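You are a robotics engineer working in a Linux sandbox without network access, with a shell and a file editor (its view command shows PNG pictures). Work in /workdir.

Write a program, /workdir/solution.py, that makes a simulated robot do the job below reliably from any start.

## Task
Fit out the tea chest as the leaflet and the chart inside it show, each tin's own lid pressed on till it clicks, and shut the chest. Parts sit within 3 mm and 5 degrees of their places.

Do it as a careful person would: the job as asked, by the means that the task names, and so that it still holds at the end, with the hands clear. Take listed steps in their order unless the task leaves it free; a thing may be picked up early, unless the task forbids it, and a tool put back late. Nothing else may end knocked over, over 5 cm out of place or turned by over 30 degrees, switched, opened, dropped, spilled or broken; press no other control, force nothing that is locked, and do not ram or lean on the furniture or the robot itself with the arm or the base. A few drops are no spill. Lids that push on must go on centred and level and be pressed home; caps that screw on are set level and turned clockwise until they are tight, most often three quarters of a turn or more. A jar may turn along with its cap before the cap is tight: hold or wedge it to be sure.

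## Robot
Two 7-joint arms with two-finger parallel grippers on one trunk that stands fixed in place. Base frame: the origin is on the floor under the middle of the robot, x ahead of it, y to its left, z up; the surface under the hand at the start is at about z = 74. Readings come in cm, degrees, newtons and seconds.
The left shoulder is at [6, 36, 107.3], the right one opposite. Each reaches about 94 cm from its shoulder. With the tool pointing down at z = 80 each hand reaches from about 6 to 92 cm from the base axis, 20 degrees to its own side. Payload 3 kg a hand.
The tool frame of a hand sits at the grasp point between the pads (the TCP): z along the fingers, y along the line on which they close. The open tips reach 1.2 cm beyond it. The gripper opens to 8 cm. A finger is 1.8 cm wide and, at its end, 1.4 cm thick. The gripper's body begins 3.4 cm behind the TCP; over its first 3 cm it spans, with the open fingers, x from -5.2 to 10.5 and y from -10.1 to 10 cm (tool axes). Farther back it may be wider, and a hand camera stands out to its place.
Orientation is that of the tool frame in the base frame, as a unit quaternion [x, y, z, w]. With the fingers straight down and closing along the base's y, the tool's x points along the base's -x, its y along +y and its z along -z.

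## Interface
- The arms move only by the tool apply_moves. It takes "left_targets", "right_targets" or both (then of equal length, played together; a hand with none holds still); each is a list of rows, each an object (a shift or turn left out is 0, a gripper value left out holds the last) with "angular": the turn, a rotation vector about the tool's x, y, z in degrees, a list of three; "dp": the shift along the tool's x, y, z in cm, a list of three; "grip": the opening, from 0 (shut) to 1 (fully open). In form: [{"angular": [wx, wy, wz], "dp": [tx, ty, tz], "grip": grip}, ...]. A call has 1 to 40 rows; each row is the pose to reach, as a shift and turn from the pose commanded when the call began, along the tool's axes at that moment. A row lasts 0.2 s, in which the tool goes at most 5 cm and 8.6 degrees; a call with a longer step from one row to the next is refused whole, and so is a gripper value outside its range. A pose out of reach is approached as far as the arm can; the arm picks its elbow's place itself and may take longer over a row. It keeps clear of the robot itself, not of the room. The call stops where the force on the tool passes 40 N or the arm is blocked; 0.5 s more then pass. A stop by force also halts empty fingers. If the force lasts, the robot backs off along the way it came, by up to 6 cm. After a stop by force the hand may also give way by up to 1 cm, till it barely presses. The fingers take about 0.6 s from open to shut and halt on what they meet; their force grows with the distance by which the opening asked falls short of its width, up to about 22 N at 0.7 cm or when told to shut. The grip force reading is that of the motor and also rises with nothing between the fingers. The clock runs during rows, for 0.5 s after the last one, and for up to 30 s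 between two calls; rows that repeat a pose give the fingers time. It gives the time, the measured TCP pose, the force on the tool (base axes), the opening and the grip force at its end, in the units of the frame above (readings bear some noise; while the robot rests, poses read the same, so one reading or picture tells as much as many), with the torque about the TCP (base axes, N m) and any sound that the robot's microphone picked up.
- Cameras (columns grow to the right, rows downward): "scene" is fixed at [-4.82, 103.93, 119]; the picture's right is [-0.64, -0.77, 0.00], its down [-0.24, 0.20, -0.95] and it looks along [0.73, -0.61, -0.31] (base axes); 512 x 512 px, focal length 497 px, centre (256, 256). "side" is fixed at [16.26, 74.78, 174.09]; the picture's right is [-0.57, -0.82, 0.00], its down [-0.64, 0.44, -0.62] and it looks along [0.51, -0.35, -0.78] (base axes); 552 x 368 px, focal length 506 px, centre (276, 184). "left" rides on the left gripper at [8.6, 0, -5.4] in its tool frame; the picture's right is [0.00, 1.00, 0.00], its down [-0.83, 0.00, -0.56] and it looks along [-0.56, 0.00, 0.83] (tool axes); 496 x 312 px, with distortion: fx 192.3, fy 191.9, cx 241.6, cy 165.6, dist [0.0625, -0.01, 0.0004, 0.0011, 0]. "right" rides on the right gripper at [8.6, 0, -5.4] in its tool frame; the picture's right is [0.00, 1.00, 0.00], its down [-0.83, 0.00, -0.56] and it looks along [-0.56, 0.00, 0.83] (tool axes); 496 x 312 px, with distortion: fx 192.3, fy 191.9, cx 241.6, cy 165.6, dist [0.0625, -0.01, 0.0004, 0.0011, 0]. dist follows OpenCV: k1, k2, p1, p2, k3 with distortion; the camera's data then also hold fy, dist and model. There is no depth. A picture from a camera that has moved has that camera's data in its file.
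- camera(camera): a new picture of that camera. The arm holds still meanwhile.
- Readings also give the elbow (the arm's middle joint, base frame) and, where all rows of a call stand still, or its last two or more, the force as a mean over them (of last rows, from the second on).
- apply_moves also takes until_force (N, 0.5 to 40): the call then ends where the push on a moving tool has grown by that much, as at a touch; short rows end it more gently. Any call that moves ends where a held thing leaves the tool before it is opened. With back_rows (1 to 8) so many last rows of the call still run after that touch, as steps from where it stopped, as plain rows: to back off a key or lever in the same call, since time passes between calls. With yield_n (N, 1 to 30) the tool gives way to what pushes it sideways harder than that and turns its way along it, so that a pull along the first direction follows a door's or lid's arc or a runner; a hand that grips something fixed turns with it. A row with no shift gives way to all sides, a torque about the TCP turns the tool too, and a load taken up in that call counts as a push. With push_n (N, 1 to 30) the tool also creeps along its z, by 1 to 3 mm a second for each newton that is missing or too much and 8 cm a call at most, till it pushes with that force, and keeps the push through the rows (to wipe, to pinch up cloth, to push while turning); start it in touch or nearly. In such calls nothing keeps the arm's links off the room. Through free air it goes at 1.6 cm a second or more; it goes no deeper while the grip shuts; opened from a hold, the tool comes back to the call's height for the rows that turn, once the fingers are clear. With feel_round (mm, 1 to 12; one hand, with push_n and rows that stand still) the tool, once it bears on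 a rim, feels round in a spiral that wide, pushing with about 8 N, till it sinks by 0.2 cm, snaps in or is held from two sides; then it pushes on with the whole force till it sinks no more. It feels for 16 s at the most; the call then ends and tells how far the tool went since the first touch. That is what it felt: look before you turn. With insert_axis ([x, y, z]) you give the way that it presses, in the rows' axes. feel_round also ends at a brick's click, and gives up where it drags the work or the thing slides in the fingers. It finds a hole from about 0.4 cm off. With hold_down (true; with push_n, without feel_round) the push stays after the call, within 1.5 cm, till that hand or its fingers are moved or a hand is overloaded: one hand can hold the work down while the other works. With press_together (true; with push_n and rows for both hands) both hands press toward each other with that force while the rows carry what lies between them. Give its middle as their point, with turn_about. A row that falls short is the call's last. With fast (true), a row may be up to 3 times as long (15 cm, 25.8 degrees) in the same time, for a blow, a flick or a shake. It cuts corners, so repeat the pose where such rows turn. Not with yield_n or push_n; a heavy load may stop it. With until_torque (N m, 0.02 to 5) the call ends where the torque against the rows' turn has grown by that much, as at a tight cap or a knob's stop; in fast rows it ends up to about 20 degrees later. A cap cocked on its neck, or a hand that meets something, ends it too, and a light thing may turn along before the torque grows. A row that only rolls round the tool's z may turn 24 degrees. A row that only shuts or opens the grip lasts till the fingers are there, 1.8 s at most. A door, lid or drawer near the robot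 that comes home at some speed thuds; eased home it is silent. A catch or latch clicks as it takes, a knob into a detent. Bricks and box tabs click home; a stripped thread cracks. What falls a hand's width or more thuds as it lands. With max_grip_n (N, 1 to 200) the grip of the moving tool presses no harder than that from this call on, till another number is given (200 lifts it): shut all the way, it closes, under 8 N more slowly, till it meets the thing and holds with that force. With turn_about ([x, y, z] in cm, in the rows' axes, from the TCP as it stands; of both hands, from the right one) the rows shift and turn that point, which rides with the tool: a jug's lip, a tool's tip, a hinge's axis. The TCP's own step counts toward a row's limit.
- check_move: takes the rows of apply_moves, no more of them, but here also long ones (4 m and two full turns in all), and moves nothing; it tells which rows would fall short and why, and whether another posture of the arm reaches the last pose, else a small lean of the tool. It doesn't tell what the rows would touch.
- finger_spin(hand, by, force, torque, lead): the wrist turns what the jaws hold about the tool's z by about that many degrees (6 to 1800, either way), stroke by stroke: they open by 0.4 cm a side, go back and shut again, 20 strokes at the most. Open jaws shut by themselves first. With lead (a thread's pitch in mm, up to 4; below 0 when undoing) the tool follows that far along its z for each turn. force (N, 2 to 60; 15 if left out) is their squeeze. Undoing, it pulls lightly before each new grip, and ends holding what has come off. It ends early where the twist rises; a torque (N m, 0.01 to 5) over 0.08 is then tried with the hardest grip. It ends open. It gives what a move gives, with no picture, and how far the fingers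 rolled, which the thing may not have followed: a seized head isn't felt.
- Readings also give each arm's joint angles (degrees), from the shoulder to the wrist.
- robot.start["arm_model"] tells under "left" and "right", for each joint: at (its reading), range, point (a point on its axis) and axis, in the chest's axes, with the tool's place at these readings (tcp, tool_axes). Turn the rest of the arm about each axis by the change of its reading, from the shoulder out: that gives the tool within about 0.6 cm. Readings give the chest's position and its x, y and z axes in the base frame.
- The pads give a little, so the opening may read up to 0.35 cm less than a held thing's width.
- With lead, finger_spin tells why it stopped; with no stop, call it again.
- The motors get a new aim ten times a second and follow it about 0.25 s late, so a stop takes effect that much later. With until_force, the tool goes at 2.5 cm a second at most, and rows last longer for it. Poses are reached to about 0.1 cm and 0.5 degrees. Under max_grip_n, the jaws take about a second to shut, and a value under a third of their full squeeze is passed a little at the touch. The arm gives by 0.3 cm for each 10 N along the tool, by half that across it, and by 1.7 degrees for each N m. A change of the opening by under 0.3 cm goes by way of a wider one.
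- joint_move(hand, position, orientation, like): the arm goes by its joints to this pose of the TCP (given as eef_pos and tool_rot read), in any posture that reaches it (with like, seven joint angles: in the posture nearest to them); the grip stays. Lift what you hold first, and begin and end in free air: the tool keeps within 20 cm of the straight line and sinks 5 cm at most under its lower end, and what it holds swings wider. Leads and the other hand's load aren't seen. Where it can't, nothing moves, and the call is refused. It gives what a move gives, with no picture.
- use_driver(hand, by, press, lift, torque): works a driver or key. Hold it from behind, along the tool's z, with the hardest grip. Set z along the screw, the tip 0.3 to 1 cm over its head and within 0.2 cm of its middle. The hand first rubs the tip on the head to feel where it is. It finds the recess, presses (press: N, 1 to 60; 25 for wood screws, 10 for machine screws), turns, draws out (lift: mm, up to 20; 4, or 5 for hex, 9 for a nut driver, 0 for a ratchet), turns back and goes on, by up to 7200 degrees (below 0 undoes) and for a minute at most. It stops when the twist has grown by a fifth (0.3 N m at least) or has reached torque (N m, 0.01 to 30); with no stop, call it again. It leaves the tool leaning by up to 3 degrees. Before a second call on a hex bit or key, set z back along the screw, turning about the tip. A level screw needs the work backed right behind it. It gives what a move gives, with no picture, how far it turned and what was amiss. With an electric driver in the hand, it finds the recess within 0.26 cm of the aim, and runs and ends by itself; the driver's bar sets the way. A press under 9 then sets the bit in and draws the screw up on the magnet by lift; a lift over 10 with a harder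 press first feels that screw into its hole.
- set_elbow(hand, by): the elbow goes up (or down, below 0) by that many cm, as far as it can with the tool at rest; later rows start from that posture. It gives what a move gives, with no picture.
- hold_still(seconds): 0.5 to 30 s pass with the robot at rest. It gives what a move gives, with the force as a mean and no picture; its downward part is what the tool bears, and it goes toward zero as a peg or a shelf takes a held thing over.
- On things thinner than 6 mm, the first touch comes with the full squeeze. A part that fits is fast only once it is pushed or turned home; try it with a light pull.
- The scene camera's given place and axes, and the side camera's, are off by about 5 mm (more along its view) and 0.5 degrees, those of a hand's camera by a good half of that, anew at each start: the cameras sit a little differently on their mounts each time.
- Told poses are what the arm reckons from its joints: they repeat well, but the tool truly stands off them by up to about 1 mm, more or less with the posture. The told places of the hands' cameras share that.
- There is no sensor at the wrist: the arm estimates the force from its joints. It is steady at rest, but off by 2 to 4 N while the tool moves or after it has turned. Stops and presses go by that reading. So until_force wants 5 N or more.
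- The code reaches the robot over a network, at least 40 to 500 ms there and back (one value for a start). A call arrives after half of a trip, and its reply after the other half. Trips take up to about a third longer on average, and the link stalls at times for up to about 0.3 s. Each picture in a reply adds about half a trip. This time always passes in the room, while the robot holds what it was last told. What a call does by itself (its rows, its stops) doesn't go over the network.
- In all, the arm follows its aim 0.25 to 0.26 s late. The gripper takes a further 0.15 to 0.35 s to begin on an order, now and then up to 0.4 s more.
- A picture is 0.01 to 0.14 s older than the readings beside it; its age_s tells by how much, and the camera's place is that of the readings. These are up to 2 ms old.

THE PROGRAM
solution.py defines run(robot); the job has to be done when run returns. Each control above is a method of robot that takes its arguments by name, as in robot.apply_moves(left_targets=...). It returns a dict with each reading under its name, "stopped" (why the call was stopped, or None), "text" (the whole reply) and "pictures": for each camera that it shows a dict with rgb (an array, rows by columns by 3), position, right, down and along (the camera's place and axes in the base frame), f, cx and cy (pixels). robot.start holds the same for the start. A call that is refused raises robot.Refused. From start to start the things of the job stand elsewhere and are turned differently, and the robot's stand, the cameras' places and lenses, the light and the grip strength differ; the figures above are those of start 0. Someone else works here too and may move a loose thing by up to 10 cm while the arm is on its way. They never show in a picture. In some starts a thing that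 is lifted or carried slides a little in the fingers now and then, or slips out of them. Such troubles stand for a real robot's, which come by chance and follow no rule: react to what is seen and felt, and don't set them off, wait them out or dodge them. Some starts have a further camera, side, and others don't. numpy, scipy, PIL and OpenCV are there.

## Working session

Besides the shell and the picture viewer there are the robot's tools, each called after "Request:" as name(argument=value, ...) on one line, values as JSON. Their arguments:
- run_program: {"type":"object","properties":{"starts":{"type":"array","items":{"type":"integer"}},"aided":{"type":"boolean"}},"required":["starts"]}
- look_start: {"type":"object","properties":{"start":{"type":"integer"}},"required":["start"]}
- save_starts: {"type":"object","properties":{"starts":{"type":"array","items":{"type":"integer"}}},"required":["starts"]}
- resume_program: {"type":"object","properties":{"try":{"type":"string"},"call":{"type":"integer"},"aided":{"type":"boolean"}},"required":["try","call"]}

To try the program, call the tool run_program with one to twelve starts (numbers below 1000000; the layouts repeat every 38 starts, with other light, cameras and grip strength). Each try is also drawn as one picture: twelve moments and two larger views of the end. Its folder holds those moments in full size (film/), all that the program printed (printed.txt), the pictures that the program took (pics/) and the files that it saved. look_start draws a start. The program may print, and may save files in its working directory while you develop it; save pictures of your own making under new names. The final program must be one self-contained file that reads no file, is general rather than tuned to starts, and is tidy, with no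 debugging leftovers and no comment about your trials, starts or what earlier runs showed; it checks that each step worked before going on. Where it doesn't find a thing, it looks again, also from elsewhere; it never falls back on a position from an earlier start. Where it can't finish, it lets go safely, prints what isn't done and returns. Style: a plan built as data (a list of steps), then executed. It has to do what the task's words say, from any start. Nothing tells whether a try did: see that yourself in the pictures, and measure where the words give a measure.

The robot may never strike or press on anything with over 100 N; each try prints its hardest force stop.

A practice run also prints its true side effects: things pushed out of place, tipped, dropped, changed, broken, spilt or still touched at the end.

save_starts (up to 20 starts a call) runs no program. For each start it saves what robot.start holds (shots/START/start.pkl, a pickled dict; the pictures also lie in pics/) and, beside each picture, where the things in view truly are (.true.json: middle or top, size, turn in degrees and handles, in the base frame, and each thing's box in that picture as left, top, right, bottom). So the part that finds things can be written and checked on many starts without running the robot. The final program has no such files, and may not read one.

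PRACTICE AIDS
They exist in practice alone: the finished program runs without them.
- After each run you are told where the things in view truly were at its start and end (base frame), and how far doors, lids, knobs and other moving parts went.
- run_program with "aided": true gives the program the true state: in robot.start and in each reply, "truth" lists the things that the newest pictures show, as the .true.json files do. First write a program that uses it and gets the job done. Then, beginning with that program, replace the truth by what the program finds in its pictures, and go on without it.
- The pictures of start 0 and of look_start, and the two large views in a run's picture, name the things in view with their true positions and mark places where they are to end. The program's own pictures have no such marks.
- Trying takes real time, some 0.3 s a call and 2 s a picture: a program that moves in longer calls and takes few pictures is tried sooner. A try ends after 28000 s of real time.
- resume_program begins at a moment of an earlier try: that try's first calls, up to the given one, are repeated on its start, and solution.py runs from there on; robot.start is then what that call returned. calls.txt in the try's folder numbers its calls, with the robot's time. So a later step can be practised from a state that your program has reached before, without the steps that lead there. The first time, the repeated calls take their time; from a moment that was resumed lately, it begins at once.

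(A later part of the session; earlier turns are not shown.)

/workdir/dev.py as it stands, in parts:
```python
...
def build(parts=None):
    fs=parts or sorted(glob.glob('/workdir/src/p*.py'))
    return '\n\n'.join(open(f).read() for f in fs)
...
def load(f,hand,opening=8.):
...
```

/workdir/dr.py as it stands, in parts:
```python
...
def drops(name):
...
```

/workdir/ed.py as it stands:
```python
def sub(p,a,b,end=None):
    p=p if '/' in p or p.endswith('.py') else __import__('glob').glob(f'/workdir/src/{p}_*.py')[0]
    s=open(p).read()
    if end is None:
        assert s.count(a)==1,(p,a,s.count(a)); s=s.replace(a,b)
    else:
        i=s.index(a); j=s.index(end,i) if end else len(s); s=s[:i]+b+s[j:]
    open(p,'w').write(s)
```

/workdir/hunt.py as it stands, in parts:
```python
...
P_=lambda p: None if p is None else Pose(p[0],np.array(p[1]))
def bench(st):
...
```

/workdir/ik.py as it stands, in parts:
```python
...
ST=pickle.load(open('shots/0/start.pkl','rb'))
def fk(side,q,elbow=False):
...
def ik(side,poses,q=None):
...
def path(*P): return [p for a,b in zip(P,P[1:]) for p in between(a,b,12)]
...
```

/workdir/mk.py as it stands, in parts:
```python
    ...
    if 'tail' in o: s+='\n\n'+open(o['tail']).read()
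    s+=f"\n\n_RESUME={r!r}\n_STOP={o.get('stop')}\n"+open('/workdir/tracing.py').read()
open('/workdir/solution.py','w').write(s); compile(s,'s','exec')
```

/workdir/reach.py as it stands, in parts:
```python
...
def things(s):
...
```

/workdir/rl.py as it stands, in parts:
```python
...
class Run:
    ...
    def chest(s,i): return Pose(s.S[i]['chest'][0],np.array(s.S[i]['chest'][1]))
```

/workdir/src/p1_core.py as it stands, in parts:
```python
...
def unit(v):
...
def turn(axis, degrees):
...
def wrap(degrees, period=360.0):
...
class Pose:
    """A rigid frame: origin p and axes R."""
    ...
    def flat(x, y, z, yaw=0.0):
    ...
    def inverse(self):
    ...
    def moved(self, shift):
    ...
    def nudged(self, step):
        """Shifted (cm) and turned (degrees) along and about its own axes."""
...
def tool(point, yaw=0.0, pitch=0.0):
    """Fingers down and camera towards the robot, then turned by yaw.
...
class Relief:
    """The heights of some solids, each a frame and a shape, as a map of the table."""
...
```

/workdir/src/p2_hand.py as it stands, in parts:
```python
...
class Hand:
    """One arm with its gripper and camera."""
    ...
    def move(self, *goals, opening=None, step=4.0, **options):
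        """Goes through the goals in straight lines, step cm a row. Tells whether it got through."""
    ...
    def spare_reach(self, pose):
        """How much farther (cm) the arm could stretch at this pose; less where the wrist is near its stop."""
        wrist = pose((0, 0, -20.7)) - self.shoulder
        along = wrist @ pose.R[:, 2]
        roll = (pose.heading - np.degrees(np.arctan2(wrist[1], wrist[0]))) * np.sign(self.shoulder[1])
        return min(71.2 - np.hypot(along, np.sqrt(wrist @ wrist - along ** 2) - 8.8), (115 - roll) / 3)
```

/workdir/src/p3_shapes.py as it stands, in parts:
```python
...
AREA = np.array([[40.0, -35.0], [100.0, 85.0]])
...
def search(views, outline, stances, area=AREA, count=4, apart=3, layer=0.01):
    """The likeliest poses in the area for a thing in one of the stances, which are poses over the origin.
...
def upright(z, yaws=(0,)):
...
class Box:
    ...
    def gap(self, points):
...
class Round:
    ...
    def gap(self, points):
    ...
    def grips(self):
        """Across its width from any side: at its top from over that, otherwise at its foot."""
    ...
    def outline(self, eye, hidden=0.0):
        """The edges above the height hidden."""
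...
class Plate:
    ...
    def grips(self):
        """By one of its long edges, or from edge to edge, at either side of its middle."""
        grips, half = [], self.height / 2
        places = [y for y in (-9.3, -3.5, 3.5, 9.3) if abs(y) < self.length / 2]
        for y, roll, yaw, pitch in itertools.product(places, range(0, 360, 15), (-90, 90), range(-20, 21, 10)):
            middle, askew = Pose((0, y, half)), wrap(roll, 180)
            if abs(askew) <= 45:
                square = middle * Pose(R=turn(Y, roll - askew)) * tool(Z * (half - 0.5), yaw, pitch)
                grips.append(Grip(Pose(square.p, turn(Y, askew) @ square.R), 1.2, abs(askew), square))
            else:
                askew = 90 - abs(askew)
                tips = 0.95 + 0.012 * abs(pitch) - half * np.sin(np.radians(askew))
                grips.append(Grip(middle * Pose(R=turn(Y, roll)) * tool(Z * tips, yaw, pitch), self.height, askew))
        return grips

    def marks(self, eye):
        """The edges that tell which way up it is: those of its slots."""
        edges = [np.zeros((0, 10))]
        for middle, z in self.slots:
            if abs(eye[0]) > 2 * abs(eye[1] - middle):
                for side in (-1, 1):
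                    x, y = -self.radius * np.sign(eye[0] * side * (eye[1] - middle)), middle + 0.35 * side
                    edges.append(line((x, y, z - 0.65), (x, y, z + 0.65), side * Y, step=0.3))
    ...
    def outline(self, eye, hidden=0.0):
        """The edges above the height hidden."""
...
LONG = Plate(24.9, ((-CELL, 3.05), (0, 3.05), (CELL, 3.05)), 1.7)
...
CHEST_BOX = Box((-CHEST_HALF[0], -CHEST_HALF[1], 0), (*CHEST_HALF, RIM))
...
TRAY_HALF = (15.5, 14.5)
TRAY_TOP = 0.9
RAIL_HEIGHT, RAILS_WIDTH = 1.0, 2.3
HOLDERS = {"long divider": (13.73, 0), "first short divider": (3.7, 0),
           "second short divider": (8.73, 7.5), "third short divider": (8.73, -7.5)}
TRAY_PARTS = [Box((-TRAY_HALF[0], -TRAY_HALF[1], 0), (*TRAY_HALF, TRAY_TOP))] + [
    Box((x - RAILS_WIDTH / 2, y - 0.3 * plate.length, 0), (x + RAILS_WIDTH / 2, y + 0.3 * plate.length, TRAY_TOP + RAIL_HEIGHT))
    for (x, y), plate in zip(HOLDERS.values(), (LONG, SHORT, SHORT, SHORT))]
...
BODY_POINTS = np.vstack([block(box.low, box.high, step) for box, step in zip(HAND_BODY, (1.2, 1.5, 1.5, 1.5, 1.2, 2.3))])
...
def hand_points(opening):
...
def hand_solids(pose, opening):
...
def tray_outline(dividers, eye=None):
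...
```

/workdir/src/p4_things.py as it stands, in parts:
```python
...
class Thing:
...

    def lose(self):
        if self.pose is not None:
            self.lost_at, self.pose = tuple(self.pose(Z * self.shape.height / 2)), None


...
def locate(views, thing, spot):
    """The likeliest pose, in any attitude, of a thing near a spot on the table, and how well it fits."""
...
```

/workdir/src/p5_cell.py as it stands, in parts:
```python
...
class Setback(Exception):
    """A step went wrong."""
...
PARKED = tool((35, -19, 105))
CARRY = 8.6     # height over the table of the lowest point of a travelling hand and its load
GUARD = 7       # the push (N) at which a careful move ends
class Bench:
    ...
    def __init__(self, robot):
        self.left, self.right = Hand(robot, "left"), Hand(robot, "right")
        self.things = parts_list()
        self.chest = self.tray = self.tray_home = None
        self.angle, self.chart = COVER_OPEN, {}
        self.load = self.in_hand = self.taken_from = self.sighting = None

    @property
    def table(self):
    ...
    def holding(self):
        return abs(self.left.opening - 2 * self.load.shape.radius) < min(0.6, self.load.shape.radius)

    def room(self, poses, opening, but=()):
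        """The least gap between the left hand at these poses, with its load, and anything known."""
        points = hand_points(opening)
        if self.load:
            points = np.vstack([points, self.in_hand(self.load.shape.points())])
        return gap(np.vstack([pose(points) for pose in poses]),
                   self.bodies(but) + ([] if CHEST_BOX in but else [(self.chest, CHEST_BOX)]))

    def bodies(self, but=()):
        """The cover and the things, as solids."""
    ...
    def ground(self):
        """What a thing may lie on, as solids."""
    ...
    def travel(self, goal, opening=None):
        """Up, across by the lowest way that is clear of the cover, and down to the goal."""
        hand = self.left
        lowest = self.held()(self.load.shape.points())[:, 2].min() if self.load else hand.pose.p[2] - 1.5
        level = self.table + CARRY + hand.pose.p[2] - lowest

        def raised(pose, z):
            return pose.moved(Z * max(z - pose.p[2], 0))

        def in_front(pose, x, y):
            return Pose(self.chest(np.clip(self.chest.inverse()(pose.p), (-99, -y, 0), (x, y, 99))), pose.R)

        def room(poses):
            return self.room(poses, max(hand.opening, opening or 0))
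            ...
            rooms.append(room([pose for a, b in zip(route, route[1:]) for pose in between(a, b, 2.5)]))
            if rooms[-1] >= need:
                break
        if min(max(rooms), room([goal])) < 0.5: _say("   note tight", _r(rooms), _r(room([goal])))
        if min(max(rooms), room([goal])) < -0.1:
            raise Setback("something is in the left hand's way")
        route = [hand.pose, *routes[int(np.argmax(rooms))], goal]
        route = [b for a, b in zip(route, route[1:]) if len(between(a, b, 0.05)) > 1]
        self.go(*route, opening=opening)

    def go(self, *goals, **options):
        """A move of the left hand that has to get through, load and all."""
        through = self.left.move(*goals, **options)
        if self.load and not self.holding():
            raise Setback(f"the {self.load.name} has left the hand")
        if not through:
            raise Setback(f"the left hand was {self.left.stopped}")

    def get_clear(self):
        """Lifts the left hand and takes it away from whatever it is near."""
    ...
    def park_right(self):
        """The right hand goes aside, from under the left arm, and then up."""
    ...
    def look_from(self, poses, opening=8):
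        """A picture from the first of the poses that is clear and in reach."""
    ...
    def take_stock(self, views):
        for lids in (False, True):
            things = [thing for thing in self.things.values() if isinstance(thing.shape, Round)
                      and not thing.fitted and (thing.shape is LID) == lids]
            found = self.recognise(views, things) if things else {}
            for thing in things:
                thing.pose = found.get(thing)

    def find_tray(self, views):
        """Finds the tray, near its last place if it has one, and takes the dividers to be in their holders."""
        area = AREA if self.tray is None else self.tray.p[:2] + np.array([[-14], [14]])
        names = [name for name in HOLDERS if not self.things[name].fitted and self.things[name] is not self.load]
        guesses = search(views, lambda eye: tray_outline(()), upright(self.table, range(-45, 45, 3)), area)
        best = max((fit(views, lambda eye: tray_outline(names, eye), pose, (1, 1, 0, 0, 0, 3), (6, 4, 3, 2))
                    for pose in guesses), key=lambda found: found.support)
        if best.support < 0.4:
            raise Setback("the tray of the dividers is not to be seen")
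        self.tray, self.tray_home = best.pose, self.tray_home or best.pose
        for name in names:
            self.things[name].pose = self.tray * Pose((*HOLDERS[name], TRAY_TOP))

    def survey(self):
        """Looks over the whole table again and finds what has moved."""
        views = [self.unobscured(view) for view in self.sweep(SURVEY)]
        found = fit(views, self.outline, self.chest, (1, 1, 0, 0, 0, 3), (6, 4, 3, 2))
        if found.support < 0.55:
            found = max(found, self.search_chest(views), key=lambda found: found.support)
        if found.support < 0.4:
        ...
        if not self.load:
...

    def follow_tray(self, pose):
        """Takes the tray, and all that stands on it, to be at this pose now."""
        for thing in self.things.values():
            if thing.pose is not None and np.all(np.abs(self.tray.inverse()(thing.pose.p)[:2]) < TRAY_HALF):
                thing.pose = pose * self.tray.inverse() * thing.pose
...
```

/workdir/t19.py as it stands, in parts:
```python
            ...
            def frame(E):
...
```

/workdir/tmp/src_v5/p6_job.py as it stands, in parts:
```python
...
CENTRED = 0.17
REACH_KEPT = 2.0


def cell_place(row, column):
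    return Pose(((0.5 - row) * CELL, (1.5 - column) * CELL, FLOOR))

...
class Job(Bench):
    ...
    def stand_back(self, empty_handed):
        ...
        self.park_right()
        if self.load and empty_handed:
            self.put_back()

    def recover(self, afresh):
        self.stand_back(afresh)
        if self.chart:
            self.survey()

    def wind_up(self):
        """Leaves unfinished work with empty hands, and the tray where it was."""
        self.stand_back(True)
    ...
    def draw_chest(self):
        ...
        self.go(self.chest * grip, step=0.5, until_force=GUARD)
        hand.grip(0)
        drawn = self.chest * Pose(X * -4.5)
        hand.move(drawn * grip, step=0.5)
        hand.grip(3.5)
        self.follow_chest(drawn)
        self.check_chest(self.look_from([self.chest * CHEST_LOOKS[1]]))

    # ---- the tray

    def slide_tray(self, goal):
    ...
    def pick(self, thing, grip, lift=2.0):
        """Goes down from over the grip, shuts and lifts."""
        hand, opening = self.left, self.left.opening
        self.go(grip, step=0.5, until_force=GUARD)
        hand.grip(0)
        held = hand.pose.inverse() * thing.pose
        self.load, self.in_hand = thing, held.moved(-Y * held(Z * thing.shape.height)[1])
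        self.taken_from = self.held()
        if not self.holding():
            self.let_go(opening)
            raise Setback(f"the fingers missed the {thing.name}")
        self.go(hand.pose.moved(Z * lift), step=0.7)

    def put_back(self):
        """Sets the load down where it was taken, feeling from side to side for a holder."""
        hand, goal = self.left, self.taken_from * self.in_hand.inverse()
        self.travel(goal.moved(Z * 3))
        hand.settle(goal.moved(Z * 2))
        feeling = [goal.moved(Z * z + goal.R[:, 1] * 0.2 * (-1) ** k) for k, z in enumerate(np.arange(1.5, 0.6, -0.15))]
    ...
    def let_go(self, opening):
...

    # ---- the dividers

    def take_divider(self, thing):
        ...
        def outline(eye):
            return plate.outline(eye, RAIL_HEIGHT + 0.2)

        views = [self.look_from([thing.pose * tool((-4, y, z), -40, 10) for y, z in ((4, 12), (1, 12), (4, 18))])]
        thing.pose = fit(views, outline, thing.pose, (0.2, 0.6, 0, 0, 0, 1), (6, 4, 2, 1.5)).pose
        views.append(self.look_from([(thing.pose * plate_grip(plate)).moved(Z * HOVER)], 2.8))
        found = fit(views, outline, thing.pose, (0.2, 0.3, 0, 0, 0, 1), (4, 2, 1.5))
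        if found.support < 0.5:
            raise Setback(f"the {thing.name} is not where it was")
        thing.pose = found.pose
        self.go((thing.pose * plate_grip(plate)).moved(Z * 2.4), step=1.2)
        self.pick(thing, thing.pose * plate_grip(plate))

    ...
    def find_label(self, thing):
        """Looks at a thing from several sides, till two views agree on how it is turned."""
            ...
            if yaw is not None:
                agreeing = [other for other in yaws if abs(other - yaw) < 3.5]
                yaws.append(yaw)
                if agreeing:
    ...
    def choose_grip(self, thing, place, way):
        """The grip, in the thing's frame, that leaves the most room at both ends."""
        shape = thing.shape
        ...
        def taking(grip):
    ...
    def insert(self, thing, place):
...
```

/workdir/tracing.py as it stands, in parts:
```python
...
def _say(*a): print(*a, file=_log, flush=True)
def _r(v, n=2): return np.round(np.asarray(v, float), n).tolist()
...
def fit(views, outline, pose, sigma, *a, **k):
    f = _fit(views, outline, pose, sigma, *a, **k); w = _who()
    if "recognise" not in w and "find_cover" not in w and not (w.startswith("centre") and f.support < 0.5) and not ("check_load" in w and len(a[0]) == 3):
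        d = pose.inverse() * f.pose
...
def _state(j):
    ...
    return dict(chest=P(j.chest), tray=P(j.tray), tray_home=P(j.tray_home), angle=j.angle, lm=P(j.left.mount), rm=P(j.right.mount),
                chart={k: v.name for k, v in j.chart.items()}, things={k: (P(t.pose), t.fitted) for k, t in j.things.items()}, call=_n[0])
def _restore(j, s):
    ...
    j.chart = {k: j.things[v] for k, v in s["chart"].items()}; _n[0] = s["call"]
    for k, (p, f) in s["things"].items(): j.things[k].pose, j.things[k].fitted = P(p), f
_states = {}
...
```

```bash
cd /workdir && python - <<'E'
from ed import sub
sub('p5','''        self.load = self.in_hand = self.taken_from = self.sighting = None
''','''        self.wanted = self.load = self.in_hand = self.taken_from = self.sighting = None
''')
sub('p5','''        return abs(self.left.opening - 2 * self.load.shape.radius) < min(0.6, self.load.shape.radius)
''','''        return self.left.opening > 0.25
''')
sub('p5','''        points = hand_points(opening)
        if self.load:
            points = np.vstack([points, self.in_hand(self.load.shape.points())])
        return gap(np.vstack([pose(points) for pose in poses]),
                   self.bodies(but) + ([] if CHEST_BOX in but else [(self.chest, CHEST_BOX)]))
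''','''        points = self.bulk(opening)
        return gap(np.vstack([pose(points) for pose in poses]),
                   self.bodies(but) + ([] if CHEST_BOX in but else [(self.chest, CHEST_BOX)]))

    def bulk(self, opening):
        """Points all over the left hand and its load, in the tool's frame."""
        return np.vstack([hand_points(opening), *([self.in_hand(self.load.shape.points())] if self.load else [])])
''')
sub('p5','''        lowest = self.held()(self.load.shape.points())[:, 2].min() if self.load else hand.pose.p[2] - 1.5
        level = self.table + CARRY + hand.pose.p[2] - lowest
''','''        level = self.table + CARRY - min((self.bulk(8) @ pose.R[2]).min() for pose in (hand.pose, goal))
''')
sub('p5','''        self.go(*route, opening=opening)
''','''        self.go(*route, opening=opening, step=2.5 if self.load else 4.0)
''')
sub('p5','''            for thing in things:
                thing.pose = found.get(thing)
''','''            for thing in things:
                if thing in found:
                    thing.pose = found[thing]
                else:
                    thing.lose()
''')
sub('p5','''    def find_tray(self, views):''','''    def find_tray(self, views):
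        """Finds the tray. At first sight the dividers are in their holders; later it is sought near its last place."""
        holders = {self.things[name]: Pose((*place, TRAY_TOP)) for name, place in HOLDERS.items()}
        area = AREA if self.tray is None else self.tray.p[:2] + np.array([[-14], [14]])
        names = [thing.name for thing, holder in holders.items() if self.tray is None
                 or thing.pose is not None and np.linalg.norm(thing.pose.p - self.tray(holder.p)) < 1]
        guesses = search(views, lambda eye: tray_outline(()), upright(self.table, range(-45, 45, 3)), area)
        best = max((fit(views, lambda eye: tray_outline(names, eye), pose, (1, 1, 0, 0, 0, 3), (6, 4, 3, 2))
                    for pose in guesses), key=lambda found: found.support)
        if best.support < 0.4:
            raise Setback("the tray of the dividers is not to be seen")
        if self.tray is None:
            self.tray = self.tray_home = best.pose
            for thing, holder in holders.items():
                thing.pose = self.tray * holder
        self.follow_tray(best.pose)

''','    def survey')
sub('p5','''            if thing.pose is not None and np.all(np.abs(self.tray.inverse()(thing.pose.p)[:2]) < TRAY_HALF):''',
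'''            if thing.pose is not None and np.all(np.abs(self.tray.inverse()(thing.pose.p)[:2]) < TRAY_HALF):''')

# ---- job
sub('p6','''        if self.load and not self.holding():
            self.load.pose, self.load = self.load.pose if self.load.fitted else None, None
''','''        if self.load and not self.holding():
            thing, self.load = self.load, None
            if not thing.fitted:
                thing.pose = self.left.pose * self.in_hand
                thing.lose()
''')
sub('p6','''        if self.load and empty_handed:
            self.put_back()
''','''        if self.load and (empty_handed or self.load.lost_at):
            self.put_back()
''')
sub('p6','''        if self.chart:
            self.survey()
''','''        if self.chart:
            self.survey()
        if afresh and self.wanted and not self.wanted.fitted:
            self.wanted.lose()
''')
sub('p6','''        hand.grip(0)
        held = hand.pose.inverse() * thing.pose
        self.load, self.in_hand = thing, held.moved(-Y * held(Z * thing.shape.height)[1])
        self.taken_from = self.held()
        if not self.holding():
            self.let_go(opening)
            raise Setback(f"the fingers missed the {thing.name}")
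        self.go(hand.pose.moved(Z * lift), step=0.7)
''','''        held = hand.pose.inverse() * thing.pose
        self.seize(thing, held.moved(-Y * held(Z * thing.shape.height)[1]), 2 * thing.shape.radius, 0.6)
        self.go(hand.pose.moved(Z * lift), step=0.7)

    def seize(self, thing, in_hand, width, slack):
        """Shuts the left hand on a thing of that width."""
        hand, opening = self.left, self.left.opening
        hand.grip(0)
        if not self.holding() or abs(hand.opening - width) > slack:
            hand.grip(opening)
            raise Setback(f"the fingers missed the {thing.name}")
        self.load, self.in_hand, self.taken_from = thing, in_hand, hand.pose * in_hand
''')
sub('p6','''        hand, opening = self.left, self.left.opening
        self.go(grip, step=0.5, until_force=GUARD)
''','''        hand = self.left
        self.go(grip, step=0.5, until_force=GUARD)
''')
sub('p6','''    # ---- the dividers
''','''    # ---- things that have fallen or strayed

    def look_over(self, spot):
        """Views of a spot on the table from all round, which know what may hide a thing there."""
        nearer, views = unit((self.left.shoulder - spot) * (1, 1, 0)), []
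        for heading, look in HUNTING_LOOKS:
            poses = [Pose.flat(*(spot + k * nearer), heading) * look.nudged((0, 0, 0, 0, -k, 0)) for k in range(0, 19, 3)]
            if max(map(self.fitness, poses)) > 0.5:
                views.append(self.look_from(poses))
                views[-1].relief = Relief(self.ground() + self.bodies())
        return views

    def hunt(self, thing):
        """Looks for a thing, however it lies: first where it was last, then all over the table."""
        spots = [thing.lost_at] if thing.lost_at else []
        thing.lose()
        for spot in [thing.lost_at or HUNTING_GROUND[0], *spots, *HUNTING_GROUND]:
            for _ in range(3):
                spot = np.array([*spot[:2], self.table])
                views = self.look_over(spot)
                if len(views) < 2:
                    break
                pose, merit = locate(views, thing, spot)
                middle = pose(Z * thing.shape.height / 2)
                _say("   hunt", thing.name, _r(spot, 0), _r(middle, 1), round(pose.tilt), round(pose.yaw), round(merit, 2))
                if merit > 0.4 and np.linalg.norm((middle - spot)[:2]) < 6:
                    thing.pose = pose
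                    return
                if merit < 0.3 or np.linalg.norm((middle - spot)[:2]) < 6:
                    break
                spot = middle
        raise Setback(f"the {thing.name} is not to be seen")

    def fetch(self, thing):
        """Sees to it that the thing is known to stand upright, on the table or a tray."""
        self.wanted = thing
        if thing.pose is not None and not thing.lost_at:
            return
        self.hunt(thing)
        pose, plate = thing.pose, isinstance(thing.shape, Plate)
        if (pose.tilt < 4 and pose.p[2] < self.table + TRAY_TOP + 0.4 and CHEST_BOX.gap(self.chest.inverse()(pose.p)) > 0
                and not (plate and abs(wrap(pose.yaw, 180)) > 20)):
            z = self.table + (TRAY_TOP if pose.p[2] > self.table + TRAY_TOP / 2 else 0)
            thing.pose, thing.lost_at = Pose.flat(*pose(Z)[:2], z, wrap(pose.yaw, 180)), None
        else:
            self.set_up(thing)

    def space(self, hand, pose, opening, thing):
        """The room that a hand has at a pose low over the table, with a thing between its fingers."""
        points = pose(hand_points(opening))
        return min(gap(points, self.bodies([thing])), gap(points, self.ground()) + 0.3, hand.spare_reach(pose))

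    def any_grip(self, thing):
        """The best way for the left hand to take a thing as it lies."""
        def merit(grip):
            pose = thing.pose * grip.pose
            space = min(self.space(self.left, pose.nudged((0, 0, z, 0, 0, 0)), grip.width + 1.4, thing) for z in (0, -3))
            handy = grip.pose.tilt > 145 and (not thing.label or thing.lost_at or abs(grip.pose.heading) < 100)
            return (min(space, thing.shape.gap(grip.pose(BODY_POINTS)).min(), 0.4) + 0.03 * min(space, 1.5) + 0.2 * handy
                    - 0.004 * grip.askew - 0.003 * (180 - pose.tilt) - 0.01 * abs(grip.pose.p[1])
                    - 0.0002 * abs(pose.heading + 20))

        grip = max((grip for grip in thing.shape.grips() if (thing.pose * grip.pose).tilt > 135), key=merit)
        _say("   any grip", _r(grip.pose.p), round(grip.pose.tilt), grip.askew, round((thing.pose * grip.pose).heading), round((thing.pose * grip.pose).tilt), merit(grip))
        if merit(grip) < -0.6:
            raise Setback(f"the {thing.name} lies where the hand can't take it")
        return grip

    def free_place(self, hand, thing, grip):
        """A place on the tray where that hand can stand the thing up, with its front to the robot if that is known."""
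        plate, faces = isinstance(thing.shape, Plate), thing.label and not thing.lost_at
        others = self.bodies([thing]) + [(self.tray, box) for box in TRAY_PARTS[1:]]
        places = [self.tray * Pose.flat(x, y, TRAY_TOP) for x in np.arange(-11.6, 0, 1.43)
                  for y in (range(-2, 3, 2) if thing.shape is LONG else np.arange(-9.2, 10, 2.3))]
        rooms = {place: min(gap(place(thing.shape.points()), others), 1.5) - 0.01 * np.linalg.norm(place.p - self.tray.p)
                 for place in places}

        def merit(place, yaw):
            space = self.space(hand, place * Pose.flat(0, 0, 0, yaw) * grip, hand.opening + 1, thing)
            return min(space, rooms[place], 0.6) + 0.1 * rooms[place] - (0.003 if faces else 0.0001) * abs(yaw)

        place, yaw = max(itertools.product(sorted(places, key=rooms.get)[-6:], range(-180, 180, 180 if plate else 15)),
                         key=lambda option: merit(*option))
        _say("   place", _r(self.tray.inverse()(place.p)), yaw, merit(place, yaw))
        return place * Pose.flat(0, 0, 0, yaw)

    def meeting(self):
        """A grip of the right hand on the top of the left hand's load, and the load's pose in which it is taken so."""
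        shape, held = self.load.shape, self.in_hand.inverse()
        holder, options = hand_solids(held, self.left.opening + 1.2), []
        for grip in shape.grips():
            if grip.pose.tilt > 145 and not grip.askew and abs(grip.pose.p[1]) < 5:
                poses = [grip.pose.nudged((0, 0, z, 0, 0, 0)) for z in (0, -2)]
                apart = gap(np.vstack([pose(hand_points(width)) for pose in poses for width in (grip.width, grip.width + 2.4)]), holder)
                ways = held.R[:, 2], grip.pose.R[:, 2]
                across, up = unit(ways[1] - ways[0]), -unit(ways[1] + ways[0] + 1e-6)
                for swing in (-25, 0, 25):
                    R = turn(Z, swing) @ np.array([np.cross(across, up), across, up])
                    pose = Pose(MEETING - R @ (held.p + grip.pose.p) / 2 + Z * self.table, R)
                    reach = min(self.left.spare_reach(pose * held), self.right.spare_reach(pose * grip.pose))
                    twist = max(abs((pose * held).heading + 30), abs((pose * grip.pose).heading - 30))
                    options.append((min(apart, reach, 0.8) + 0.01 * min((pose * held).tilt, 125) - 0.002 * twist
                                    - 0.002 * abs(swing) - 0.004 * (180 - grip.pose.tilt), apart, grip, pose))
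        _, apart, grip, pose = max(options, key=lambda option: option[0])
        _say("   meeting", apart, _r(grip.pose.p), grip.pose.tilt, [(round(p.heading), round(p.tilt)) for p in (pose * held, pose * grip.pose)])
        if apart < 0:
            raise Setback(f"the right hand has no room to take the {self.load.name}")
        return grip, pose

    def hand_over(self):
        """The right hand takes the left hand's load by its top. Gives that grip."""
        (grip, pose), left, right = self.meeting(), self.left, self.right
        give, take = pose * self.in_hand.inverse(), pose * grip.pose
        self.travel(tool(give.p, give.heading / 2))
        self.go(give, step=2.5)
        before = take.nudged((0, 0, -7, 0, 0, 0))
        if right.move(tool(before.p - Y * 12, take.heading / 2), before, opening=grip.width + 2.4):
            right.move(take, step=0.6, until_force=GUARD)
        if np.linalg.norm(right.pose.p - take.p) < 0.5 and self.holding():
            right.grip(0)
        if not 0.25 < right.opening < 2 * self.load.shape.radius + 0.6:
            right.grip(grip.width + 2.4)
            right.move(before, step=1.5)
            raise Setback(f"the right hand missed the {self.load.name}")
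        self.let_go(left.opening + 1.2)
        left.move(left.pose.nudged((0, 0, -6, 0, 0, 0)), step=1.0)
        left.move(tool(give.p + (-4, 26, 6), give.heading / 2))
        return grip.pose

    def set_up(self, thing):
        """Takes a thing as it lies and stands it on the tray; the right hand helps to turn it over."""
        hand, grip = self.left, self.any_grip(thing)
        goal = thing.pose * grip.pose
        self.travel(goal.nudged((0, 0, -4, 0, 0, 0)), grip.width + 1.4)
        if not hand.move(goal, step=0.3, until_force=5):
            hand.move(hand.pose.nudged((0, 0, -0.12, 0, 0, 0)))
        if np.linalg.norm(hand.pose.p - goal.p) > 0.7:
            raise Setback(f"the fingers did not get round the {thing.name}")
        held = Pose(hand.pose.inverse()(goal.p)) * (grip.settled or grip.pose).inverse()
        self.seize(thing, held, grip.width, 1.0)
        self.go(hand.pose.moved(Z * 3), step=0.7)
        if grip.pose.tilt > 145:
            grip = held.inverse()
            place = self.free_place(hand, thing, grip)
            self.travel((place * grip).moved(Z * 3))
        else:
            hand, grip = self.right, self.hand_over()
            place = self.free_place(hand, thing, grip)
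            hand.move(Pose(hand.pose.p, (place * grip).R), (place * grip).moved(Z * 12), (place * grip).moved(Z * 3), step=2.5)
        hand.move((place * grip).moved(Z * -1), step=0.25, until_force=5)
        thing.pose, self.load = hand.pose * grip.inverse(), None
        stands = hand.opening > 0.25 and np.linalg.norm(thing.pose.p - place.p) < 1.2
        hand.grip(hand.opening + 1.2)
        hand.move(hand.pose.moved(Z * 3), step=0.6)
        hand.move(hand.pose.moved(Z * 8))
        self.park_right()
        if not stands:
            thing.lose()
            raise Setback(f"the {thing.name} was not stood up")
        thing.pose, thing.lost_at = Pose.flat(*place.p, self.tray.yaw), None

    # ---- the dividers
''')
sub('p6','''REACH_KEPT = 2.0
''','''REACH_KEPT = 2.0
HUNTING_LOOKS = [(-65, tool(Z * 20, 0, -8)), (0, tool(Z * 20, 0, -8)), (65, tool(Z * 20, 0, -8)), (-20, tool((-8, 0, 14), 0, 12))]
HUNTING_GROUND = [(64, 14), (64, 38), (66, -10), (68, 62), (82, 10), (84, 44)]
MEETING = np.array([60, 3, 22])     # where the hands pass a thing on, with the height over the table
''')
sub('p6','''            return plate.outline(eye, RAIL_HEIGHT + 0.2)

''','''            return plate.outline(eye, RAIL_HEIGHT + 0.2)

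        self.fetch(thing)
''')
sub('p6','''        if found.support < 0.5:
            raise Setback(f"the {thing.name} is not where it was")
        thing.pose = found.pose
        self.go((thing.pose * plate_grip''','''        if found.support < 0.5:
            thing.lose()
            raise Setback(f"the {thing.name} is not where it was")
        thing.pose = found.pose
        self.go((thing.pose * plate_grip''')
sub('p6','''                agreeing = [other for other in yaws if abs(other - yaw) < 3.5]
''','''                yaw = yaws[0] + wrap(yaw - yaws[0]) if yaws else yaw
                agreeing = [other for other in yaws if abs(other - yaw) < 3.5]
''')
sub('p6','''        """The grip, in the thing's frame, that leaves the most room at both ends."""''','''        """The grip, in the thing's frame, that leaves the most room at both ends, and the room for taking it."""''')
sub('p6','''        return grip

    def take_round(self, thing, place, way):
        if thing.pose is None:
            raise Setback(f"the {thing.name} is not to be seen")
        if thing.label:
            self.find_label(thing)
        grip = self.choose_grip(thing, place, way)
''','''        return grip, taking(grip)

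    def take_round(self, thing, place, way):
        self.fetch(thing)
        for moves_left in (2, 1, 0):
            if thing.label:
                self.find_label(thing)
            grip, room = self.choose_grip(thing, place, way)
            if room > 0.05 and abs((thing.pose * grip).heading) < 110 or not moves_left:
                break
            self.set_up(thing)
''')
E
python - <<'E'
import sys; sys.path.insert(0,'/workdir')
import os; os.chdir('/workdir')
from ed import sub
sub('tracing.py','''things={k: (P(t.pose), t.fitted) for k, t in j.things.items()}, call=_n[0])''','''things={k: (P(t.pose), t.fitted) for k, t in j.things.items()}, lost={k: t.lost_at for k, t in j.things.items()}, call=_n[0])''')
sub('tracing.py','''j.things[k].pose, j.things[k].fitted = P(p), f''','''j.things[k].pose, j.things[k].fitted, j.things[k].lost_at = P(p), f, s.get("lost", {}).get(k)''')
sub('tracing.py','''if "recognise" not in w and''','''if "recognise" not in w and "tried" not in w and''')
E
cat > t25.py <<'E'
from hunt import *
import dev
dev._say=print; dev._r=lambda v,n=2: np.round(np.asarray(v,float),n).tolist()
def hand(side):
    h=Hand.__new__(Hand); h.side=side; h.shoulder=np.array([6,36 if side=='left' else -36,107.3]); h.opening=8; return h
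import ik as K
for s,i in [(s,i) for s in (6,9,13) for i in (0,1,2,3,5,8,9,10) if s!=13 or i<8]:
    d=drops(f'025_start{s}')[i]; b=bench(d['state']); b.__class__=Job; th=b.things[d['name']]; b.left,b.right=hand('left'),hand('right')
    th.pose=P_(pickle.load(open(f'tmp/loc_{s}_{i}.pkl','rb'))); th.lost_at=(1,1,1)
    print('##',s,i,th.name,th.pose(Z*th.shape.height/2).round(1),round(th.pose.tilt)); t=time.process_time()
    try:
        g=b.any_grip(th); b.load=th; b.in_hand=(g.settled or g.pose).inverse(); b.left.opening=b.right.opening=g.width
        if g.pose.tilt>145: b.free_place(b.left,th,b.in_hand.inverse())
        else:
            gr,pose=b.meeting(); b.right.opening=gr.width; pl=b.free_place(b.right,th,gr.pose); print('   put heading',round((pl*gr.pose).heading))
            give,take=pose*b.in_hand.inverse(),pose*gr.pose
            qL,w,m=K.ik('left',K.path(K.fk('left',K.ST['arm_model']['left']['at']),tool((60,20,95),-30),tool(give.p,give.heading/2),give))
            qR,w2,m2=K.ik('right',K.path(K.fk('right',K.ST['arm_model']['right']['at']),PARKED,tool(take.p-Y*18,take.heading/2),take))
            print('   ik',round(w,2),round(m),round(w2,2),round(m2))
    except Setback as e: print('   !!!',e)
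    print('   t',round(time.process_time()-t,1))
E
OMP_NUM_THREADS=1 python t25.py
```

```text
## 6 0 first short divider [69.6 12.4 75.4] 67
   any grip [-0.95, -3.5, 2.0] 90 0.0 10 156 -0.2985542824028445
   meeting 0.6500000000000004 [0.0, 3.5, 3.5] 180.0 [(-180, 135), (180, 135)]
   place [-7.31, 0.0, 0.9] -180 0.7185164105367965
   put heading 90
   ik 0.02 21 0.04 17
   t 1.4
## 6 1 second short divider [65.8 -0.9 76.4] 90
   any grip [0.95, 3.5, 2.0] 90 0.0 -90 180 0.3666259038542483
   meeting 1.15 [0.0, -3.5, 3.5] 170.00000000000003 [(-10, 135), (0, 135)]
   place [-7.31, -9.2, 0.9] 0 0.7319553321735858
   put heading -90
   ik 0.07 21 0.03 17
   t 1.1
## 6 2 long divider [70.   0.7 76.3] 54
   any grip [0.0, 9.3, 3.5] 149 30.0 -86 154 0.32693639645637074
   place [-7.31, -2.0, 0.9] 0 0.7258526656567019
   t 1.3
## 6 3 green tin [66.7 31.  78.2] 11Traceback (most recent call last):
  File "/workdir/t25.py", line 12, in <module>
    g=b.any_grip(th); b.load=th; b.in_hand=(g.settled or g.pose).inverse(); b.left.opening=b.right.opening=g.width
  File "<string>", line 1368, in any_grip
  File "<string>", line 1364, in merit
TypeError: can't multiply sequence by non-int of type 'float'
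```

```bash
cd /workdir && python - <<'E'
from ed import sub
sub('p6','''            handy = grip.pose.tilt > 145 and (not thing.label or thing.lost_at or abs(grip.pose.heading) < 100)
''','''            handy = grip.pose.tilt > 145 and not (thing.faces() and abs(grip.pose.heading + 10) > 80)
''')
sub('p6','''        plate, faces = isinstance(thing.shape, Plate), thing.label and not thing.lost_at
''','')
sub('p6','''(0.003 if faces else 0.0001)''','''(0.003 if thing.faces() else 0.0001)''')
sub('p6','''range(-180, 180, 180 if plate else 15)),''','''yaws),''')
sub('p6','''        place, yaw = max(itertools.product(''','''        yaws = range(-180, 180, 180 if isinstance(thing.shape, Plate) else 15)
        place, yaw = max(itertools.product(''')
sub('p4','''    def lose(self):''','''    def faces(self):
        """Whether its pose tells where its label is."""
        return self.label > 0 and self.lost_at is None

    def lose(self):''')
sub('p2','''(115 - roll) / 3)''','''(115 - roll) / 3,
                   (170 - abs(pose.heading)) / 3)''')
E
OMP_NUM_THREADS=1 python t25.py
```

```text
## 6 0 first short divider [69.6 12.4 75.4] 67
   any grip [-0.95, -3.5, 2.0] 90 0.0 10 156 -0.2985542824028445
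   meeting 0.6500000000000004 [0.0, 3.5, 3.5] 170.00000000000003 [(-165, 135), (25, 135)]
   place [-7.31, 0.0, 0.9] 0 0.7365164105367965
   put heading 90
   ik 0.02 21 0.02 17
   t 1.2
## 6 1 second short divider [65.8 -0.9 76.4] 90
   any grip [0.95, 3.5, 2.0] 90 0.0 -90 180 0.3666259038542483
   meeting 1.15 [0.0, -3.5, 3.5] 170.00000000000003 [(-10, 135), (0, 135)]
   place [-7.31, -9.2, 0.9] 0 0.7319553321735858
   put heading -90
   ik 0.07 21 0.03 17
   t 1.1
## 6 2 long divider [70.   0.7 76.3] 54
   any grip [0.0, 9.3, 3.5] 149 30.0 -86 154 0.32693639645637074
   place [-7.31, -2.0, 0.9] 0 0.7258526656567019
   t 1.2
## 6 3 green tin [66.7 31.  78.2] 11
   any grip [0.0, 0.0, 5.4] 165 0 1 172 0.6145821627114683
   place [-7.31, -4.6, 0.9] 0 0.703444963062245
   t 1.1
## 6 5 honey jar [71.2 47.7 78. ] 0
   any grip [0.0, 0.0, 5.6] 180 0 -15 180 0.6313080055536409
   place [-7.31, -4.6, 0.9] 0 0.7134347339504572
   t 1.1
## 6 8 blue lid [ 56.8 -17.5  75.5] 0
   any grip [0.0, 0.0, 1.65] 180 0 -15 180 0.6175918499173545
   place [-1.59, -6.9, 0.9] -15 0.7413622062232088
   t 1.1
## 6 9 white lid [56.8 13.9 74.4] 176
   any grip [-0.0, -0.0, -0.25] 0 0 -30 176 0.2993206205573252
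   meeting 1.694796286818158 [0.0, 0.0, 1.65] 180.0 [(-75, 125), (0, 55)]
   place [-1.59, -6.9, 0.9] 0 0.7428622062232088
   put heading 135
   ik 0.06 21 0.03 17
   t 2.1
## 6 10 yellow lid [48.2  1.  75.5] 0
   any grip [0.0, 0.0, 1.65] 180 0 -15 180 0.6191603971224717
   place [-1.59, -6.9, 0.9] -15 0.7413622062232088
   t 1.0
## 9 0 first short divider [64.3 -7.4 76.4] 91
   any grip [-0.95, 3.5, 2.0] 90 0.0 64 179 -0.23117356056819338
   meeting 1.15 [0.0, -3.5, 3.5] 170.00000000000003 [(-145, 135), (25, 135)]
   place [-7.31, 0.0, 0.9] 0 0.7363159361219577
   put heading 89
   ik 0.02 21 0.02 17
   t 1.3
## 9 1 second short divider [74.6  8.5 74.8] 97
   any grip [-1.07, 3.5, 2.0] 90 0.0 -35 171 -0.13542447237380334
   meeting 0.27691573444049045 [0.0, -3.5, 3.5] 170.00000000000003 [(-145, 136), (15, 136)]
   place [-7.31, 0.0, 0.9] 0 0.7363159361219577
   put heading 89
   ik 0.02 21 0.02 17
   t 1.3
## 9 2 long divider [76.3 -4.  76.1] 112
   any grip [-0.65, 3.5, 1.83] 76 15.0 -80 163 0.25895792370399723
   meeting 1.0695013074497113 [0.0, -3.5, 3.5] 180.0 [(-160, 128), (46, 128)]
   place [-7.31, -2.0, 0.9] 0 0.7294284323829082
   put heading 89
   ik 0.03 21 0.02 17
   t 2.2
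## 9 3 green tin [71.  45.5 77.8] 11
   any grip [0.0, 0.0, 5.4] 150 0 -77 160 0.5502455443892045
   place [-7.31, -4.6, 0.9] 60 0.6988704332548503
   t 1.2
## 9 5 honey jar [70.4 31.6 77.5] 88
   any grip [0.0, 0.0, 0.8] 90 0 -85 178 -0.1881281435263298
   meeting 2.3999999999999977 [0.0, 0.0, 5.6] 180.0 [(-90, 135), (90, 135)]
   place [-7.31, -4.6, 0.9] 0 0.7148550983818678
   put heading -1
   ik 0.02 21 0.04 17
   t 1.6
## 9 8 blue lid [62.4 15.4 74.6] 180
   any grip [-0.0, -0.0, -0.25] 0 0 -15 180 0.41763617629981553
   meeting 1.1455771365940044 [0.0, 0.0, 1.65] 180.0 [(-60, 125), (0, 55)]
   place [-1.59, -6.9, 0.9] 0 0.7428622062232088
   put heading 134
   ik 0.02 21 0.03 17
   t 2.0
## 9 9 white lid [55.6 34.2 74.8] 178
   any grip [-0.0, -0.0, -0.25] 0 0 -15 178 0.4100995057388264
   meeting 1.1455771365940044 [0.0, 0.0, 1.65] 180.0 [(-60, 125), (0, 55)]
   place [-1.59, -6.9, 0.9] 0 0.7428622062232088
   put heading 134
   ik 0.02 21 0.03 17
   t 2.1
## 9 10 yellow lid [65.4 16.8 75.5] 19
   any grip [0.0, 0.0, 1.65] 150 0 29 169 0.5911951374582227
   place [-1.59, -6.9, 0.9] 30 0.6006317216818965
   t 1.1
## 13 0 first short divider [64.7 -9.7 76.2] 118
   any grip [0.0, 3.5, 0.5] 45 45.0 -90 163 0.08284600008161515
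   meeting 5.099999999999998 [0.0, -3.5, 3.5] 180.0 [(-135, 125), (135, 55)]
   place [-7.31, -9.2, 0.9] 0 0.7290836364736482
   put heading -90
   ik 0.04 12 0.07 10
   t 1.5
## 13 1 second short divider [64.2 -1.8 76.3] 74
   any grip [0.53, 3.5, 2.14] 105 15.0 -83 175 0.2960391229039708
   meeting -0.014802900881606185 [0.0, -3.5, 3.5] 160.0 [(-43, 144), (160, 144)]
   !!! the right hand has no room to take the second short divider
   t 0.8
## 13 2 long divider [70.3 -7.9 76.9] 1
   any grip [0.0, 3.5, 3.5] 180 0.0 -90 179 0.5943550215812241
   place [-7.31, -2.0, 0.9] 0 0.7265108582873099
   t 1.2
## 13 3 green tin [72.2 48.2 78.1] 179
   any grip [0.0, 0.0, 0.8] 0 0 -15 179 0.4411606746255242
   meeting 2.2 [0.0, 0.0, 5.4] 180.0 [(-60, 125), (15, 55)]
   place [-7.31, -4.6, 0.9] 0 0.7045294648991978
   put heading 150
   ik 0.04 21 0.03 17
   t 2.4
## 13 5 honey jar [73.7 35.6 77.4] 89
   any grip [0.0, 0.0, 0.8] 90 0 -30 179 -0.12820002864051078
   meeting 2.3999999999999977 [0.0, 0.0, 5.6] 180.0 [(-90, 135), (90, 135)]
   place [-7.31, -4.6, 0.9] 0 0.7145108269603444
   put heading 0
   ik 0.02 21 0.04 17
   t 1.8
```

```bash
cd /workdir && python - <<'E'
from ed import sub
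sub('p3','(-9.3, -3.5, 3.5, 9.3)','(-9.3, -4.2, 4.2, 9.3)')
sub('p6','''    def meeting(self):''','''    def meeting(self):
        """A grip of the right hand on the top of the left hand's load, and the load's pose in which it is taken so."""
        held, options = self.in_hand.inverse(), []
        holder = hand_solids(held, self.left.opening + 1.2)
        for grip in self.load.shape.grips():
            if grip.pose.tilt < 145 or grip.askew or abs(grip.pose.p[1]) > 5:
                continue
            apart = min(gap(grip.pose(hand_points(grip.width + spare) - Z * back), holder)
                        for spare, back in ((0, 0), (2.4, 0), (2.4, 2)))
            across = unit(grip.pose.R[:, 2] - held.R[:, 2])
            for up, swing in itertools.product(held.R @ np.array([(0, 0.7, 0.7, -0.7), (0, 0.7, -0.7, 0.7), (-1, 0, 0, 0)]).T, (-30, 0, 30)):
                ahead = np.cross(across, up)
                if apart < 0.1 or np.linalg.norm(ahead) < 0.2:
                    continue
                R = turn(Z, swing) @ unit([ahead, across, np.cross(ahead, across)])
                pose = Pose(MEETING + Z * self.table - R @ (held.p + grip.pose.p) / 2, R)
                give, take = pose * held, pose * grip.pose
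                merit = (min(apart, self.left.spare_reach(give), self.right.spare_reach(take), 0.8)
                         + 0.01 * min(give.tilt, take.tilt, 125) + 0.004 * grip.pose.tilt
                         - 0.002 * (max(abs(give.heading + 30), abs(take.heading - 10)) + abs(swing)))
                options.append((merit, grip, pose, apart))
        if not options:
            raise Setback(f"the right hand has no room to take the {self.load.name}")
        _, grip, pose, apart = max(options, key=lambda option: option[0])
        _say("   meeting", apart, _r(grip.pose.p), grip.pose.tilt, [(round(p.heading), round(p.tilt)) for p in (pose * held, pose * grip.pose)])
        return grip, pose

''','    def hand_over')
sub('p6','''held.R @ np.array([(0, 0.7, 0.7, -0.7), (0, 0.7, -0.7, 0.7), (-1, 0, 0, 0)]).T''','''np.array([-Z, X + Y, X - Y, Y - X, -X - Y]) @ held.R.T''')
E
OMP_NUM_THREADS=1 python t25.py | grep -v "^   t \|place"
```

```text
## 6 0 first short divider [69.6 12.4 75.4] 67
   any grip [-0.53, -4.2, 2.14] 105 15.0 11 169 -0.310033185443859
   meeting 0.21565122087067667 [0.0, 4.2, 3.5] 160.0 [(-101, 50), (63, 50)]
   put heading 90
   ik 0.03 12 0.02 17
## 6 1 second short divider [65.8 -0.9 76.4] 90
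   any grip [0.95, 4.2, 2.0] 90 0.0 -90 180 0.35963548323445504
   meeting 1.567791869042365 [0.0, -4.2, 3.5] 170.00000000000003 [(-10, 135), (0, 135)]
   put heading -90
   ik 0.07 21 0.03 17
## 6 2 long divider [70.   0.7 76.3] 54
   any grip [0.0, 9.3, 3.5] 149 30.0 -86 154 0.32693639645637074
## 6 3 green tin [66.7 31.  78.2] 11
   any grip [0.0, 0.0, 5.4] 165 0 1 172 0.6145821627114683
## 6 5 honey jar [71.2 47.7 78. ] 0
   any grip [0.0, 0.0, 5.6] 180 0 -15 180 0.6313080055536409
## 6 8 blue lid [ 56.8 -17.5  75.5] 0
   any grip [0.0, 0.0, 1.65] 180 0 -15 180 0.6175918499173545
## 6 9 white lid [56.8 13.9 74.4] 176
   any grip [-0.0, -0.0, -0.25] 0 0 -30 176 0.2993206205573252
   meeting 1.1455771365940044 [0.0, 0.0, 1.65] 180.0 [(-45, 90), (-15, 90)]
   put heading 150
   ik 0.1 12 0.03 17
## 6 10 yellow lid [48.2  1.  75.5] 0
   any grip [0.0, 0.0, 1.65] 180 0 -15 180 0.6191603971224717
## 9 0 first short divider [64.3 -7.4 76.4] 91
   any grip [-1.07, 4.2, 2.0] 90 0.0 64 170 -0.17310418628533789
   meeting 1.8398386285684425 [0.0, -4.2, 3.5] 180.0 [(-150, 135), (40, 135)]
   put heading 89
   ik 0.02 21 0.02 17
## 9 1 second short divider [74.6  8.5 74.8] 97
   any grip [-1.07, 4.2, 2.0] 90 0.0 -34 164 -0.2095331182249987
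   meeting 1.8398386285684425 [0.0, -4.2, 3.5] 180.0 [(-150, 135), (40, 135)]
   put heading 89
   ik 0.02 21 0.02 17
## 9 2 long divider [76.3 -4.  76.1] 112
   any grip [-0.65, 4.2, 1.83] 76 15.0 -80 163 0.2538241054247818
   meeting 1.7180086831022845 [0.0, -4.2, 3.5] 180.0 [(-155, 128), (51, 128)]
   put heading 89
   ik 0.03 21 0.02 17
## 9 3 green tin [71.  45.5 77.8] 11
   any grip [0.0, 0.0, 5.4] 150 0 -77 160 0.5502455443892045
## 9 5 honey jar [70.4 31.6 77.5] 88
   any grip [0.0, 0.0, 0.8] 90 0 -85 178 -0.1881281435263298
   meeting 1.2365715308272338 [0.0, 0.0, 5.6] 180.0 [(-90, 135), (75, 135)]
   put heading -16
   ik 0.02 21 0.03 17
## 9 8 blue lid [62.4 15.4 74.6] 180
   any grip [-0.0, -0.0, -0.25] 0 0 -15 180 0.41763617629981553
   meeting 1.1455771365940044 [0.0, 0.0, 1.65] 180.0 [(-45, 90), (-15, 90)]
   put heading 134
   ik 0.09 12 0.03 17
## 9 9 white lid [55.6 34.2 74.8] 178
   any grip [-0.0, -0.0, -0.25] 0 0 -15 178 0.4100995057388264
   meeting 1.1455771365940044 [0.0, 0.0, 1.65] 180.0 [(-45, 90), (-15, 90)]
   put heading 134
   ik 0.09 12 0.03 17
## 9 10 yellow lid [65.4 16.8 75.5] 19
   any grip [0.0, 0.0, 1.65] 150 0 29 169 0.5911951374582227
## 13 0 first short divider [64.7 -9.7 76.2] 118
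   any grip [0.0, 4.2, 0.5] 45 45.0 -90 163 0.07410721173172692
   meeting 5.199999999999999 [0.0, -4.2, 3.5] 180.0 [(-45, 90), (45, 90)]
   put heading -90
   ik 0.04 4 0.03 17
## 13 1 second short divider [64.2 -1.8 76.3] 74
   any grip [0.53, 4.2, 2.14] 105 15.0 -83 175 0.2869902995900126
   meeting 1.042347175210828 [0.0, -4.2, 3.5] 160.0 [(-48, 144), (155, 144)]
   put heading 90
   ik 0.02 21 0.06 17
## 13 2 long divider [70.3 -7.9 76.9] 1
   any grip [0.0, 4.2, 3.5] 180 0.0 -90 179 0.587355021581224
## 13 3 green tin [72.2 48.2 78.1] 179
   any grip [0.0, 0.0, 0.8] 0 0 -15 179 0.4411606746255242
   meeting 2.2 [0.0, 0.0, 5.4] 180.0 [(-45, 90), (0, 90)]
   put heading 150
   ik 0.09 21 0.03 17
## 13 5 honey jar [73.7 35.6 77.4] 89
   any grip [0.0, 0.0, 0.8] 90 0 -30 179 -0.12820002864051078
   meeting 1.2365715308272338 [0.0, 0.0, 5.6] 180.0 [(-90, 135), (75, 135)]
   put heading -15
   ik 0.02 21 0.03 17
```

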